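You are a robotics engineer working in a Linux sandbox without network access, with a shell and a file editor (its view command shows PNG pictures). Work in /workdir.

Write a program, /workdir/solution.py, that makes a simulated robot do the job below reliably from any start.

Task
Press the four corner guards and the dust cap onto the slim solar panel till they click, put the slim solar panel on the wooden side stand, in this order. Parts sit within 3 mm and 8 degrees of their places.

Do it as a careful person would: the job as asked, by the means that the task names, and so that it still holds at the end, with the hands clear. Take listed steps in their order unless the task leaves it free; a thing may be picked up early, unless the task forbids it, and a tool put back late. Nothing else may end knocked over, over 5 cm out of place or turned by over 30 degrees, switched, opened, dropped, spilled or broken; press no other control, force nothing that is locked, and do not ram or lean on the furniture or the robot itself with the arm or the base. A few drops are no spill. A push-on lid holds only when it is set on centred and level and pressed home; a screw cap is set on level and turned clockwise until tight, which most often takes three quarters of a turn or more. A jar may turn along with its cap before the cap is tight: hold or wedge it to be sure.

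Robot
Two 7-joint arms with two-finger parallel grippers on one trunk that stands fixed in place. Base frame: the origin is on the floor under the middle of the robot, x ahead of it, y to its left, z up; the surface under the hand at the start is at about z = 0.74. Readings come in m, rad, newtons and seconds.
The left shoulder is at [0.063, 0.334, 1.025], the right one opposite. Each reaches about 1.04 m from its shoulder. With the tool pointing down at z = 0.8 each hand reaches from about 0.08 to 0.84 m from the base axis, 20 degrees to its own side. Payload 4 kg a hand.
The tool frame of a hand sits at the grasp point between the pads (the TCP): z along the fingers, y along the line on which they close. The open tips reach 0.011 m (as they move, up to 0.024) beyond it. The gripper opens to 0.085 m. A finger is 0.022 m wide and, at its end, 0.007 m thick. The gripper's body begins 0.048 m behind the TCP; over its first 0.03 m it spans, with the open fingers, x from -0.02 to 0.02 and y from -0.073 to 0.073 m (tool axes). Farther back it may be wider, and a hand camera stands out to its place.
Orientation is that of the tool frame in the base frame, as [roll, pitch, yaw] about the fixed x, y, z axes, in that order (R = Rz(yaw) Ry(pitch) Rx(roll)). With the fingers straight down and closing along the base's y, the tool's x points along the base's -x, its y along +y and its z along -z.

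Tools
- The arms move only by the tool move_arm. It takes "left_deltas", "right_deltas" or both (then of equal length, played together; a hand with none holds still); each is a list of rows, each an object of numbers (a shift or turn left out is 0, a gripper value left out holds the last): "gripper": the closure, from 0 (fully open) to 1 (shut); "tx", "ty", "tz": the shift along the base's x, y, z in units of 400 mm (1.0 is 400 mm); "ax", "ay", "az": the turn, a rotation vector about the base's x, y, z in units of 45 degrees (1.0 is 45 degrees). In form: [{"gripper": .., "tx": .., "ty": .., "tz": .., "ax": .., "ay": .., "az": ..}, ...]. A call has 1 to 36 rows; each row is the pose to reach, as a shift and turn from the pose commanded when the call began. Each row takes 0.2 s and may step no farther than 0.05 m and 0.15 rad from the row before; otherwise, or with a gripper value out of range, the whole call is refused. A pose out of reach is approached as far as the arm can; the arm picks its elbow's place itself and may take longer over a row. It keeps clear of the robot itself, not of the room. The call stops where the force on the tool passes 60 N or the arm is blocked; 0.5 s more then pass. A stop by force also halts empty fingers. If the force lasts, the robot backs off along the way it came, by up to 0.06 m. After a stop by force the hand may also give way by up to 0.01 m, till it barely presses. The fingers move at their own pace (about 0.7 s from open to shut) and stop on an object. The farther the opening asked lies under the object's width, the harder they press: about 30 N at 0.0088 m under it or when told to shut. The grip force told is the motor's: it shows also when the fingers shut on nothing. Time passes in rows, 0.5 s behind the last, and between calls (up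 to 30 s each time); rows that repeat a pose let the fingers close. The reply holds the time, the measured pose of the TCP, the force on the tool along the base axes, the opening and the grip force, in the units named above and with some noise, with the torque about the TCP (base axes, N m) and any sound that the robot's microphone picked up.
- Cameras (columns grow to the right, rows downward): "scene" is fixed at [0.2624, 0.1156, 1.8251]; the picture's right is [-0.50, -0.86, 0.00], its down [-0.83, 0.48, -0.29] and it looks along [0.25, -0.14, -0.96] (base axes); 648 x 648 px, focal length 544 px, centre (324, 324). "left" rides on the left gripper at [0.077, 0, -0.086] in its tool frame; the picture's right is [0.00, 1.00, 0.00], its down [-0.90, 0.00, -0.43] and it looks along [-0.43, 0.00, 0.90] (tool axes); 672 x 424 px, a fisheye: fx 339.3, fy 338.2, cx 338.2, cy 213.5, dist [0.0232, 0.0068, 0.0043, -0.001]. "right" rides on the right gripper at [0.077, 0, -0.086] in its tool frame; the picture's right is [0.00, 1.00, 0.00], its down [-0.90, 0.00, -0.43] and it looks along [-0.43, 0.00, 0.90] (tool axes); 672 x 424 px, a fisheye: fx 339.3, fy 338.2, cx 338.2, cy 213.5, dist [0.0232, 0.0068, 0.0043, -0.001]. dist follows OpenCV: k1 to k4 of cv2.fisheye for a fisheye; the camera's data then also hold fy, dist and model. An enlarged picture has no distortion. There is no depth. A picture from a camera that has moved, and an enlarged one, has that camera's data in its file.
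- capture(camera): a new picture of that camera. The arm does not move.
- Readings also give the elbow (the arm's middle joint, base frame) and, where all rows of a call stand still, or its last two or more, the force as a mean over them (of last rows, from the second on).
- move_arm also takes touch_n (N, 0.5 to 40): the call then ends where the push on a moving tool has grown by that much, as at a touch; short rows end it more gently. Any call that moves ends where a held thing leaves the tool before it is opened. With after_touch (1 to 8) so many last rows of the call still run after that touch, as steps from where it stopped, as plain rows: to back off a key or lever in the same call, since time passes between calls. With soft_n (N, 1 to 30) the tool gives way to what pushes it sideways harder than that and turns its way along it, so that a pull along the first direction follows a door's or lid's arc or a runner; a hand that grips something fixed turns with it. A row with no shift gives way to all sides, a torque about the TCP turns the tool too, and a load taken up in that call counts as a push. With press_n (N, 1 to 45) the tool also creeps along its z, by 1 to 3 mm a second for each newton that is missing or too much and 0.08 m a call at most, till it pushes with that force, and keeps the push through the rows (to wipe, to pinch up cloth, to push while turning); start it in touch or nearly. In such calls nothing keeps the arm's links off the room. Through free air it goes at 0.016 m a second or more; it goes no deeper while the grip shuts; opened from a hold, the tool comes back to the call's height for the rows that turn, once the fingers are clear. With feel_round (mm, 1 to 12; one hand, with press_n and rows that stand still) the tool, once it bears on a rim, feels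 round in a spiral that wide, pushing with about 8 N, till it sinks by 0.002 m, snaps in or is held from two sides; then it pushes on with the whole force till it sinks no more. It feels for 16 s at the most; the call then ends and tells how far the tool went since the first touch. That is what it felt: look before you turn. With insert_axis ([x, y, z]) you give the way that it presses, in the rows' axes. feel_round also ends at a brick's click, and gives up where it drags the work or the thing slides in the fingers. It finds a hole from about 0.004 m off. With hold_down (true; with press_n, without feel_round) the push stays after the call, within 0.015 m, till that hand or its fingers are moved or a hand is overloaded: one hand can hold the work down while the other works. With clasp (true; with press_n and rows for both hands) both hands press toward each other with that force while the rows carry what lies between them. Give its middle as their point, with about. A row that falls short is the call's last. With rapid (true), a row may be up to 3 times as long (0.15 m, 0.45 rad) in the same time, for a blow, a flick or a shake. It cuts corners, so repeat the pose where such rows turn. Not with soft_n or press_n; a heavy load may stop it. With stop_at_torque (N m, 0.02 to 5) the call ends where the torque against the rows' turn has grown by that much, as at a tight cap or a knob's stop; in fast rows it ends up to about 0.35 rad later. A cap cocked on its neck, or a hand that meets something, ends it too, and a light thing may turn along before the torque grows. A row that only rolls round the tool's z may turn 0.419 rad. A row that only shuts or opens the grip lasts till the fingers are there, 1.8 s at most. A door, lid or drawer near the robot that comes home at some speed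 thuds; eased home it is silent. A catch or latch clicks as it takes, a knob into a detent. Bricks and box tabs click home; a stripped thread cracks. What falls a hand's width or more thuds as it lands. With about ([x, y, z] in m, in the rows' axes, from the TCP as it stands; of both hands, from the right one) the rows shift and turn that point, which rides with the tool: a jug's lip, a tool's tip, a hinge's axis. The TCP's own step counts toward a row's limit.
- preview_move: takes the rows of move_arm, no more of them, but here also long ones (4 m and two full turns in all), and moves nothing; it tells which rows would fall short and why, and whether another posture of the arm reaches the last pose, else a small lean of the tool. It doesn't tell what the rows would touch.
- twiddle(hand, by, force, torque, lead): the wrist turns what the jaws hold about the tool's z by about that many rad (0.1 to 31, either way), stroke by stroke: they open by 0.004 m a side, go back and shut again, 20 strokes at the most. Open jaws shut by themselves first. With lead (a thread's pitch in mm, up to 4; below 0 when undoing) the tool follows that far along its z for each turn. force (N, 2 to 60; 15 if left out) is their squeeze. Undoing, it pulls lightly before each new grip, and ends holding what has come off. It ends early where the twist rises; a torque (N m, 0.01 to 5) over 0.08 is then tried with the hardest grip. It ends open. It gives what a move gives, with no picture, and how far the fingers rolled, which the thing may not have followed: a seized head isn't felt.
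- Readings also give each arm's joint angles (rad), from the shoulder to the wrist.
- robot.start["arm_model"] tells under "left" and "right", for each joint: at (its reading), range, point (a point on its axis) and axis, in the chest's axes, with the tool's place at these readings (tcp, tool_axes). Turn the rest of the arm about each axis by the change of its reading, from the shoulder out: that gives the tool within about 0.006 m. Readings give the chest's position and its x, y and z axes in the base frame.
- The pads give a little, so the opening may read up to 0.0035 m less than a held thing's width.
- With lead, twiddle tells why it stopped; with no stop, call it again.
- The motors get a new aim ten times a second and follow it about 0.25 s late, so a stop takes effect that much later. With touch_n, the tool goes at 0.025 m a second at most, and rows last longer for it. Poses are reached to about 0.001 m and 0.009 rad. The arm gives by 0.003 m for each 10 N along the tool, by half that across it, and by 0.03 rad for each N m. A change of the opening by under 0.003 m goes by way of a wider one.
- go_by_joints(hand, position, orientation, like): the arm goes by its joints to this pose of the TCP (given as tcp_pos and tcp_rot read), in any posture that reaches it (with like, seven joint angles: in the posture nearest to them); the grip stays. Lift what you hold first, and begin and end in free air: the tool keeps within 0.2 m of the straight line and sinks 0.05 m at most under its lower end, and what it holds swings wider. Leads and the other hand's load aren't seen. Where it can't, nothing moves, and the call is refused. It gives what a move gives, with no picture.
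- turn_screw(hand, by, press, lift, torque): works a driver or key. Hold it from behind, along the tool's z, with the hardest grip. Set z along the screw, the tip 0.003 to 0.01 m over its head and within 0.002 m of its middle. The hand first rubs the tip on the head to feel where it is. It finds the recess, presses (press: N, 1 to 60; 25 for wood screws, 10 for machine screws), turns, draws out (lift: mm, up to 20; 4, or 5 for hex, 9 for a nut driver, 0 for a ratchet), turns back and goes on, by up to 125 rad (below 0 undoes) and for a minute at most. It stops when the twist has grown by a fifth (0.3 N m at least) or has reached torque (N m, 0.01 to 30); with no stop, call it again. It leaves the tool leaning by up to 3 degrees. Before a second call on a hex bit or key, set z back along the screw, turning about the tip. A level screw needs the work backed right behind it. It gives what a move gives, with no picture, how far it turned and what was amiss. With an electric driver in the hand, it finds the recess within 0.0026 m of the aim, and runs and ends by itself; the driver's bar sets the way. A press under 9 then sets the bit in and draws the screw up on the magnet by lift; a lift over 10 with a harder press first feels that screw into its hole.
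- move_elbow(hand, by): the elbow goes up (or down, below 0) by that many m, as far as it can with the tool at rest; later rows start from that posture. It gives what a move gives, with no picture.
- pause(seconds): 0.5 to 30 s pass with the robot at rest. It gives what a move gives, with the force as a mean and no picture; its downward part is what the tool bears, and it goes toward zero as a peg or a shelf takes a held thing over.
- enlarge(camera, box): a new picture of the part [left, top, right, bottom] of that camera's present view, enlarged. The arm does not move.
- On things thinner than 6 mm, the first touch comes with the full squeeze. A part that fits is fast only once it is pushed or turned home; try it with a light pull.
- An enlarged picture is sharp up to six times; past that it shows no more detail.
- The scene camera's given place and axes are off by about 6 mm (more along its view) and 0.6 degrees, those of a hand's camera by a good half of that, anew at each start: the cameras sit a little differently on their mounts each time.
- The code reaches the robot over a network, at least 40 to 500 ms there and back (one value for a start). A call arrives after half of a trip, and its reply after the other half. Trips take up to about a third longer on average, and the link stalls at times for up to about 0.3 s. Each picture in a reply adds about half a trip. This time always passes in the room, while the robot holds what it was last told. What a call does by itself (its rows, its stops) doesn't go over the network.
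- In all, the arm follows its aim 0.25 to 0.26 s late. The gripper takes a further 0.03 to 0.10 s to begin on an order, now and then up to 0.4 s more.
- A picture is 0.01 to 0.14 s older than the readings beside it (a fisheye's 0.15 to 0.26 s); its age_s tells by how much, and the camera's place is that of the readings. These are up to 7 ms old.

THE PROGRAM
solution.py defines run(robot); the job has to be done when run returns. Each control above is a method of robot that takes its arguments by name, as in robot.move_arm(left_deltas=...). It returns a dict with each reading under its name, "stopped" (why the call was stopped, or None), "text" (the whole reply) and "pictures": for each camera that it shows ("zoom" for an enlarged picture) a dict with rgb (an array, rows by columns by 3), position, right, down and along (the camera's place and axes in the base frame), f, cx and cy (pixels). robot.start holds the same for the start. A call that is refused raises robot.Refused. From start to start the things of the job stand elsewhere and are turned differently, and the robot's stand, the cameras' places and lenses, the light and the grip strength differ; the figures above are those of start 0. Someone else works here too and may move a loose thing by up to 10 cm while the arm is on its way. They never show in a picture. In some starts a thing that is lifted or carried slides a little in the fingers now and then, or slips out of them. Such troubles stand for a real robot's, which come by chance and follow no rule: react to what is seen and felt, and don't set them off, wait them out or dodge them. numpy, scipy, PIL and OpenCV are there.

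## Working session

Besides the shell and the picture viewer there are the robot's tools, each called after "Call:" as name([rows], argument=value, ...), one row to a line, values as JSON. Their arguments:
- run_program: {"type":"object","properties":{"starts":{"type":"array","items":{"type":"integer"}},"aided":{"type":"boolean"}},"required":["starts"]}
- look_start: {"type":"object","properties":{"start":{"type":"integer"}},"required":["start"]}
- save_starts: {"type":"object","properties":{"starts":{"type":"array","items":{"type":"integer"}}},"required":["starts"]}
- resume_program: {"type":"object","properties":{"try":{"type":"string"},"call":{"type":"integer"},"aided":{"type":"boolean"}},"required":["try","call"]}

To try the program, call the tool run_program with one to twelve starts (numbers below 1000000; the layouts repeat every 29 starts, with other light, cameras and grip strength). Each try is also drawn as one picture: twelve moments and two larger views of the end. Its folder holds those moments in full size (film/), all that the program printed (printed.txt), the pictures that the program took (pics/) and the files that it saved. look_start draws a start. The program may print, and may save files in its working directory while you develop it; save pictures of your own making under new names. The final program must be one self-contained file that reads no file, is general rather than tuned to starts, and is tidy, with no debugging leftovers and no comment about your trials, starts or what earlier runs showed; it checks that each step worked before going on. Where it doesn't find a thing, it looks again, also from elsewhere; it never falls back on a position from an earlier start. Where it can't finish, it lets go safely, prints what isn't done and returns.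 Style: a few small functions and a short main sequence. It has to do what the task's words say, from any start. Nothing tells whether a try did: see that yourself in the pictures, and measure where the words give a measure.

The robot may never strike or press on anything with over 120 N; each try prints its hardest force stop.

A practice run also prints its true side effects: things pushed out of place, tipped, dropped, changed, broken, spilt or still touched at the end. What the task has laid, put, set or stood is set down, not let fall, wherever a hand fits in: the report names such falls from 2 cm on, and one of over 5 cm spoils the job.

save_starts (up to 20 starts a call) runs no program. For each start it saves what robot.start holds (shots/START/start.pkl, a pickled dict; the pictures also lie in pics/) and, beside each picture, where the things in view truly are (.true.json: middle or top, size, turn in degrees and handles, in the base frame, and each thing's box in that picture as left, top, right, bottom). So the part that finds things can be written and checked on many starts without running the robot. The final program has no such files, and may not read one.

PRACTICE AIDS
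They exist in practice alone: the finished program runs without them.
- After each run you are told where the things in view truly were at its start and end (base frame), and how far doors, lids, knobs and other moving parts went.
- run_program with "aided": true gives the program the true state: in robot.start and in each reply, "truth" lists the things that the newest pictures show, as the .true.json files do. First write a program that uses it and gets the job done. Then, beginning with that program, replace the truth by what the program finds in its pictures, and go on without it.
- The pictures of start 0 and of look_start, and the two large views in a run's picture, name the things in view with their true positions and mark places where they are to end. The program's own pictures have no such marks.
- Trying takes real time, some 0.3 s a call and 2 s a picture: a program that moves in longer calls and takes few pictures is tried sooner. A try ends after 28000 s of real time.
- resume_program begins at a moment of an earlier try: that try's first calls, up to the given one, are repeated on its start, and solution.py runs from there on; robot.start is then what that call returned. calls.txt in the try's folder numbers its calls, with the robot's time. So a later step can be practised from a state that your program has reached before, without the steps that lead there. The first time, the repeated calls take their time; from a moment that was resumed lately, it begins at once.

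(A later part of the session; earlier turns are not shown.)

```bash
cd /workdir && cmp solution.py dev/good6.py && cmp solution.py runs/044_start146/solution.py && echo "solution.py is the tested file"; grep -n -E "open\(|pickle|truth|import " solution.py; ls runs/044_start142/pics | grep zoom.png | tr '\n' ' '
```

```text
solution.py is the tested file
7:from collections import namedtuple
8:from contextlib import suppress
9:from copy import copy
10:from itertools import islice, product
12:import cv2
13:import numpy as np
14:from numpy.linalg import inv, norm
15:from scipy.optimize import least_squares
16:from scipy.spatial import ConvexHull
17:from scipy.spatial.transform import Rotation
006_zoom.png 007_zoom.png 012_zoom.png 013_zoom.png 017_zoom.png 020_zoom.png 022_zoom.png 025_zoom.png 027_zoom.png 031_zoom.png 034_zoom.png 036_zoom.png 040_zoom.png 053_zoom.png 055_zoom.png 080_zoom.png 097_zoom.png 108_zoom.png 110_zoom.png 137_zoom.png 160_zoom.png 172_zoom.png 174_zoom.png 194_zoom.png 206_zoom.png 208_zoom.png 229_zoom.png 241_zoom.png 243_zoom.png 273_zoom.png 275_zoom.png 302_zoom.png 304_zoom.png 345_zoom.png 346_zoom.png 350_zoom.png 351_zoom.png 354_zoom.png 356_zoom.png 360_zoom.png 371_zoom.png 372_zoom.png 376_zoom.png 377_zoom.png 380_zoom.png 382_zoom.png 386_zoom.png 396_zoom.png 398_zoom.png 423_zoom.png 425_zoom.png 443_zoom.png 445_zoom.png 
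```

View /workdir/runs/044_start146/film.png

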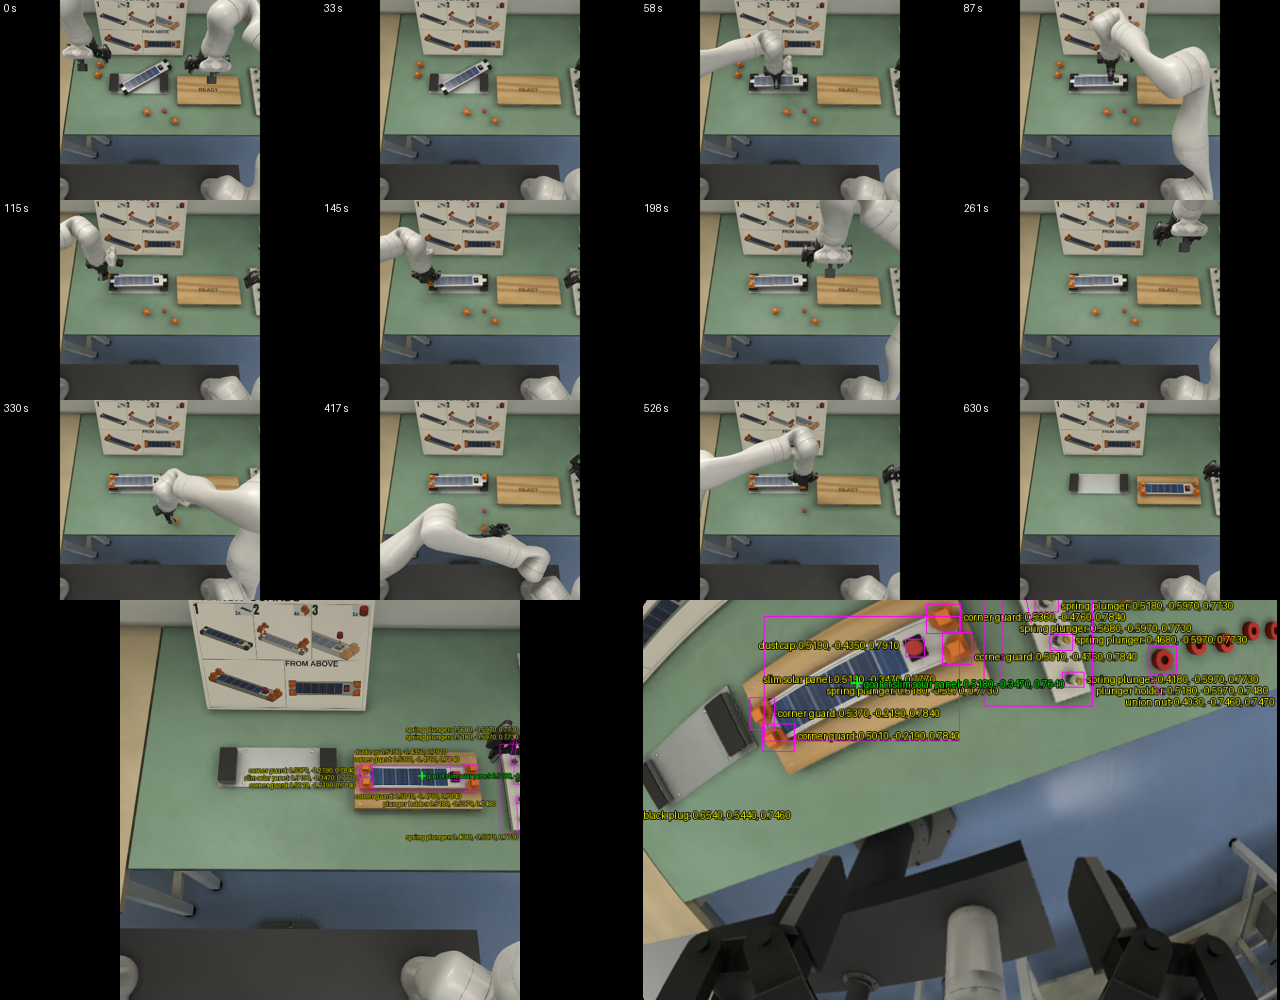

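View /workdir/runs/044_start142/film.png

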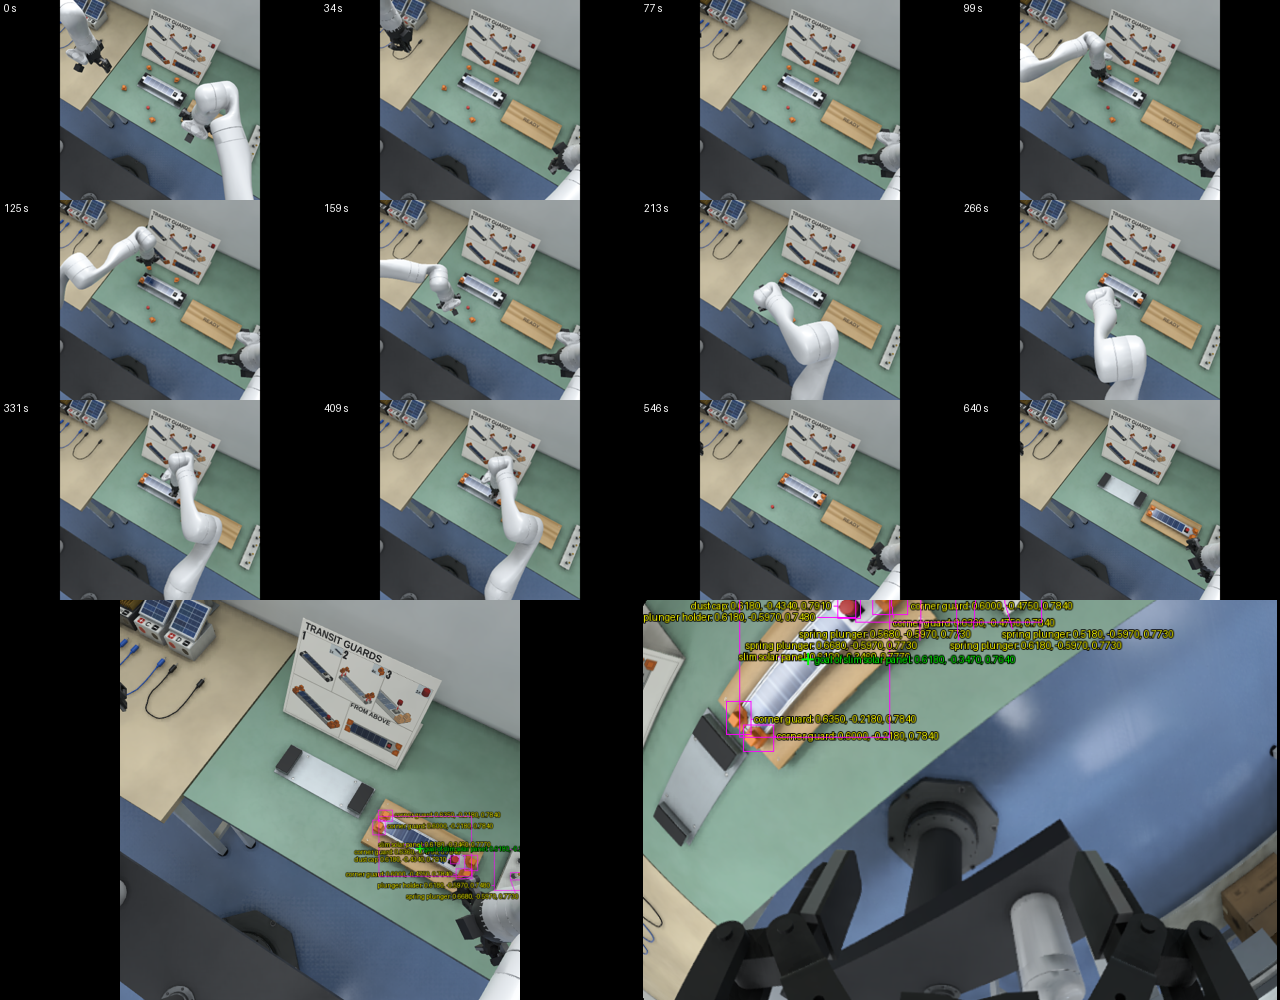

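```bash
cd /workdir && cmp solution.py dev/good6.py && echo same && wc -l solution.py && python3 -m py_compile solution.py && echo compiles && grep -nE "open\(|pickle|json|truth|imread|imwrite|np\.load|np\.save|TODO|debug" solution.py; ls -d */ | head -50; sed -n 1,60p solution.py
```

```text
same
1178 solution.py
compiles
__pycache__/
dev/
pics/
runs/
shots/
start0/
v/
"""Press four corner guards and a dust cap onto a slim solar panel, then lay it on the wooden stand.

The hand cameras find everything. Each is calibrated on the panel before its hand does fine work.
The panel is assembled on the two rubber pads of the fixture, which bear its corners.
Poses are 4 x 4 matrices in metres; the outlines of things are written in millimetres.
"""
from collections import namedtuple
from contextlib import suppress
from copy import copy
from itertools import islice, product

import cv2
import numpy as np
from numpy.linalg import inv, norm
from scipy.optimize import least_squares
from scipy.spatial import ConvexHull
from scipy.spatial.transform import Rotation

MM = 0.001
TABLE = 0.74
SHELF = TABLE + 0.024       # top of the rubber pads, and of the wooden stand
THICKNESS = 0.016           # of the panel; its pose lies in the middle of its upper face
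OVER_PARTS = TABLE + 0.04   # the panel passes over all else at this height
OVER_PANEL = TABLE + 0.07   # and so do fingertips and small parts at this one
REACH = 0.718               # from shoulder to wrist
WRIST = 0.31                # from wrist to TCP
LEANS = (-0.6, 1.0)         # how far a hand can lean at the table, with its camera down and up
TOPPLES = 0.62              # a small part that is let go at a greater tilt falls over
USUAL_POSTURE = [0, 0.5, 0, 1.4, 0, 1.4, 0]
ATTEMPTS = 15


class Retry(Exception):
    """A step did not go as planned."""


# ---------------------------------------------------------------- geometry

def frame(place=(0, 0, 0), turn=(0, 0, 0)):
    pose = np.eye(4)
    pose[:3, :3], pose[:3, 3] = Rotation.from_rotvec(turn).as_matrix(), place
    return pose


def flat(place, yaw):
    return frame(place, (0, 0, yaw))


def apply(pose, points):
    return np.asarray(points) @ pose[:3, :3].T + pose[:3, 3]


def raised(pose, by):
    return frame((0, 0, by)) @ pose


def turn_of(pose):
    return Rotation.from_matrix(pose[:3, :3]).as_rotvec()
```

```bash
cd /workdir && tail -n 230 solution.py
```

```text
    arm.rise()


def release(arm):
    arm.load = None
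    arm.grip(arm.width + 0.01)
    arm.rise()


def set_down(bench, arm, pose):
    """Lowers the load to a pose till it bears on something, and lets go."""
    goal = pose @ arm.load[1]
    bench.go(arm, goal)
    arm.settle(raised(goal, 0.014))
    arm.shift((0, 0, -0.02), step=0.003, touch_n=5)
    release(arm)


def set_aside(bench, arm):
    """Stands the held small part on a bare place. If it has to stay tipped, its top is kept from facing away."""
    spot, (part, grasp) = bench.free_spot(), arm.load
    stance = raised(most_upright(grasp), -bottom(most_upright(grasp), part.shape))
    poses = [flat(spot, yaw) @ stance for yaw in np.arange(12) * np.pi / 6]
    plan = bench.easiest([(arm, [pose @ grasp], pose) for pose in poses], opening(part),
                         lambda option: 0.2 * abs(arm.roll_at(option[1][0])) + 6 * max(0, option[2][0, 2]) ** 2)
    if plan is None:
        raise Retry('no bare place is in reach')
    set_down(bench, arm, plan[2])
    bench.loose.append((part, spot))
    if tilt(stance) > TOPPLES:
        bench.shunned += plan[1]


def draw_away(bench, arm, starts):
    """Takes hold of what lies hemmed in at one of these level poses, and draws it along their x into the open."""
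    options = [(arm, [start @ frame((x, 0, 0.002)) @ grasp for x in (0, 0.035)], grasp)
               for start, grasp in product(starts, grasps(CAP))]
    plan = bench.easiest(options, 0.06, lambda option: 30 * option[2][0, 1] ** 2)
    if plan:
        bench.shunned.append(plan[1][0])
        bench.go(arm, plan[1][0], 0.06)
        if not arm.move(plan[1][0], step=0.005, touch_n=5):
            arm.grip(0)
            arm.move(plan[1][1], step=0.005, touch_n=5)
        if 0.002 < arm.width < 0.05:
            raise Retry('a small part had to be drawn into the open')
        release(arm)


def press(bench, arm, seat):
    """Slides the held part up to its seat and pushes it down; tells whether it clicked."""
    arm.move(raised(bench.panel @ seat @ arm.load[1], 0.026), step=0.02, hold=2)
    check_grasp(bench, arm)
    part, grasp = arm.load
    home = bench.panel @ seat @ grasp
    arm.settle(frame((bench.panel @ seat)[:3, :3] @ part.lead) @ raised(home, 0.015))
    arm.shift((0, 0, -0.004))
    arm.settle(raised(home, 0.011))
    for _ in range(15):
        if arm.clicked:
            break
        if arm.push > (4.5 if arm.pose[2, 3] > home[2, 3] + 0.005 else 18):
            arm.feel()
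            break
        arm.shift((0, 0, -0.0015))
    if arm.clicked:
        arm.shift((0, 0, -0.002))
        return True
    arm.rise()
    return False


def press_again(bench):
    """Pushes each part home once more with the shut fingers, and feels whether its top is where it should be."""
    for part, seat in bench.mounted:
        top = apply(bench.panel @ seat, (0, 0, np.vstack(part.shape)[:, 2].max() + tip_reach(0)))
        arm = min(bench.arms, key=lambda a: norm(a.shoulder - top))
        hand = hand_pose(top, arm.easy_yaw(top) + np.pi / 2)
        bench.go(arm, hand, 0)
        arm.settle(raised(hand, 0.013))
        arm.shift((0, 0, -0.025), step=0.002, touch_n=12)
        height = arm.pose[2, 3]
        arm.rise()
        if abs(height - top[2]) > 0.003:
            bench.strike_off(part, seat)
    for arm in bench.arms:
        arm.popped = False


def let_go(bench):
    """Puts down what the hands still hold, and takes them clear."""
    for arm in bench.arms:
        part = arm.load[0] if arm.load and arm.holds(arm.load[0]) else None
        if part is PANEL:
            arm.shift((0, 0, -0.06), step=0.003, touch_n=5)
        elif part:
            set_aside(bench, arm)
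        release(arm)


# ---------------------------------------------------------------- the steps of the job

def plan_carry(bench, arms, support):
    """The panel is best held in the middle; if it leans on something, less deeply, to keep clear of the table."""
    goals = [raised(support, THICKNESS) @ flat((0, 0, 0), yaw) for yaw in (0, np.pi)]
    ways = [frame((x, 0, 0.007 * abs(bench.panel[2, 1]))) @ g for x, g in product((0, -0.025, 0.025), grasps(PANEL))]
    plan = bench.easiest([(arm, [bench.panel @ grasp, goal @ grasp], grasp, goal)
                          for arm, grasp, goal in product(arms, ways, goals)], opening(PANEL),
                         lambda option: 100 * abs(option[2][0, 3]))
    if plan is None:
        raise Retry('the panel is out of reach')
    return plan


def bring_panel(bench, thing):
    """Lays the panel in the middle of the fixture or the stand, unless it is seen to lie there."""
    support = bench.poses[thing.name]
    arm = plan_carry(bench, bench.arms, support)[0]
    for attempt in range(4):
        support = find_furniture([view_from_side(bench, arm, support, (230, 110))], thing, support[:3, 3], 0.11)
        bench.poses[thing.name] = support
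        inspect_panel(bench, arm)
        ends = apply(inv(raised(support, THICKNESS)) @ bench.panel, [(-0.13, 0, 0), (0.13, 0, 0)])
        borne = (abs(abs(ends) - (0.13, 0, 0)) < (0.007, 0.009, 0.003)).all()
        centred = norm(ends.mean(0)[:2]) < 0.0025
        if borne and (centred or attempt > 1 or thing is FIXTURE):
            return
        _, _, grasp, goal = plan_carry(bench, [arm], support)
        pick(bench, arm, PANEL, bench.panel, grasp)
        set_down(bench, arm, goal)
        bench.panel = goal
    raise Retry(f'the panel does not come to rest on the {thing.name}')


def stand_anew(bench, part, pose):
    """Stands a small part that has tipped over, or is hard to reach, where either hand can take it."""
    part = UPTURNED_GUARD if part is GUARD and tilt(pose) > 3 else part
    ways = grasps(part) if tilt(pose) < 0.1 else tipped_grasps(part, pose)
    options = [(arm, [pose @ grasp], grasp, tilt(most_upright(grasp))) for arm, grasp in product(bench.arms, ways)]
    plan = bench.easiest(options, opening(part), lambda option: 6 * option[3] + 2 * (option[3] > TOPPLES))
    if plan is None:
        raise Retry(f'the {part.name} is out of reach')
    if bench.cramped(plan[1][0], opening(part)):
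        under = (*apply(pose, np.vstack(part.shape)).mean(0)[:2], bottom(pose, part.shape))
        return draw_away(bench, plan[0], [flat(under, yaw) for yaw in np.arange(12) * np.pi / 6])
    pick(bench, plan[0], part, pose, plan[2])
    set_aside(bench, plan[0])


def choose_job(bench, part):
    """The leftmost loose part's place, the arm for it, and the leftmost seat in that arm's reach, if any."""
    places = [place for kind, place in bench.loose if kind.name == part.name]
    if not places:
        raise Retry(f'no loose {part.name} is in sight')
    place = max(places, key=lambda p: p[1])
    arms = sorted(bench.arms, key=lambda arm: norm(arm.shoulder - place))
    for seat, arm in product(sorted(bench.free_seats(part), key=lambda s: -(bench.panel @ s)[1, 3]), arms):
        if all(arm.reaches(raised(p @ grasps(part)[0], 0.05)) for p in (frame(place), bench.panel @ seat)):
            return place, arm, seat
    return place, arms[0], None


def mount_next(bench, part):
    """Presses one loose part into a free seat, or else stands it where that can be done."""
    place, arm, seat = choose_job(bench, part)
    bench.loose = [entry for entry in bench.loose if entry[1] is not place]
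    pose, sights = locate_part(bench, arm, part, place)
    if not sights:
        return
    if pose is None:
        return draw_away(bench, arm, ends_of(*sights[0]))
    plan = seat is not None and tilt(pose) < 0.1 and bench.easiest(
        [(arm, [pose @ grasp, bench.panel @ seat @ flat((0, 0, 0), yaw) @ grasp], grasp, yaw)
         for grasp in grasps(part, [0]) for yaw in ([0] if part is GUARD else np.arange(4) * np.pi / 2)], opening(part))
    if not plan or bench.cramped(plan[1][0], opening(part)):
        return stand_anew(bench, part, pose)
    _, (_, hand), grasp, yaw = plan
    pick(bench, arm, part, pose, grasp)
    for _ in range(3):
        locate_panel_end(bench, arm, seat, hand)
        if press(bench, arm, seat @ flat((0, 0, 0), yaw)):
            bench.mounted.append((part, seat))
            return release(arm)
    raise Retry(f'the {part.name} does not click in')


def assemble(bench):
    """Lays the panel on the fixture and presses on the guards, then the cap."""
    bring_panel(bench, FIXTURE)
    for arm in sorted(bench.arms, key=lambda a: a.aim[2, 3]):
        if not arm.calibrated:
            calibrate(bench, arm)
    for _ in range(ATTEMPTS):
        if bench.next_part():
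            mount_next(bench, bench.next_part())
        else:
            press_again(bench)
        if bench.assembled():
            return
    raise Retry('the parts do not all go on')


def left_to_do(bench):
    steps = [f'press on a {part.name}' for part in (GUARD, CAP) for _ in bench.free_seats(part)]
    if any(arm.popped for arm in bench.arms):
        steps.append('press home a part that came loose')
    return ', '.join([*steps, 'lay the panel on the stand'])


def run(robot):
    bench = Bench(robot)
    for attempt in range(ATTEMPTS):
        try:
            let_go(bench)
            bench.survey(attempt)
            if not bench.assembled():
                assemble(bench)
            bring_panel(bench, STAND)
            if not bench.assembled():
                raise Retry('a part was heard to come loose')
            print('Done: all five parts have clicked in, and the panel lies on the stand.')
            break
        except (Retry, robot.Refused) as trouble:
            print(f'Looking again: {trouble}.')
    else:
        print(f'Not done: {left_to_do(bench)}.')
    with suppress(Retry, robot.Refused):
        let_go(bench)
        for arm in bench.arms:
            bench.park(arm)
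```

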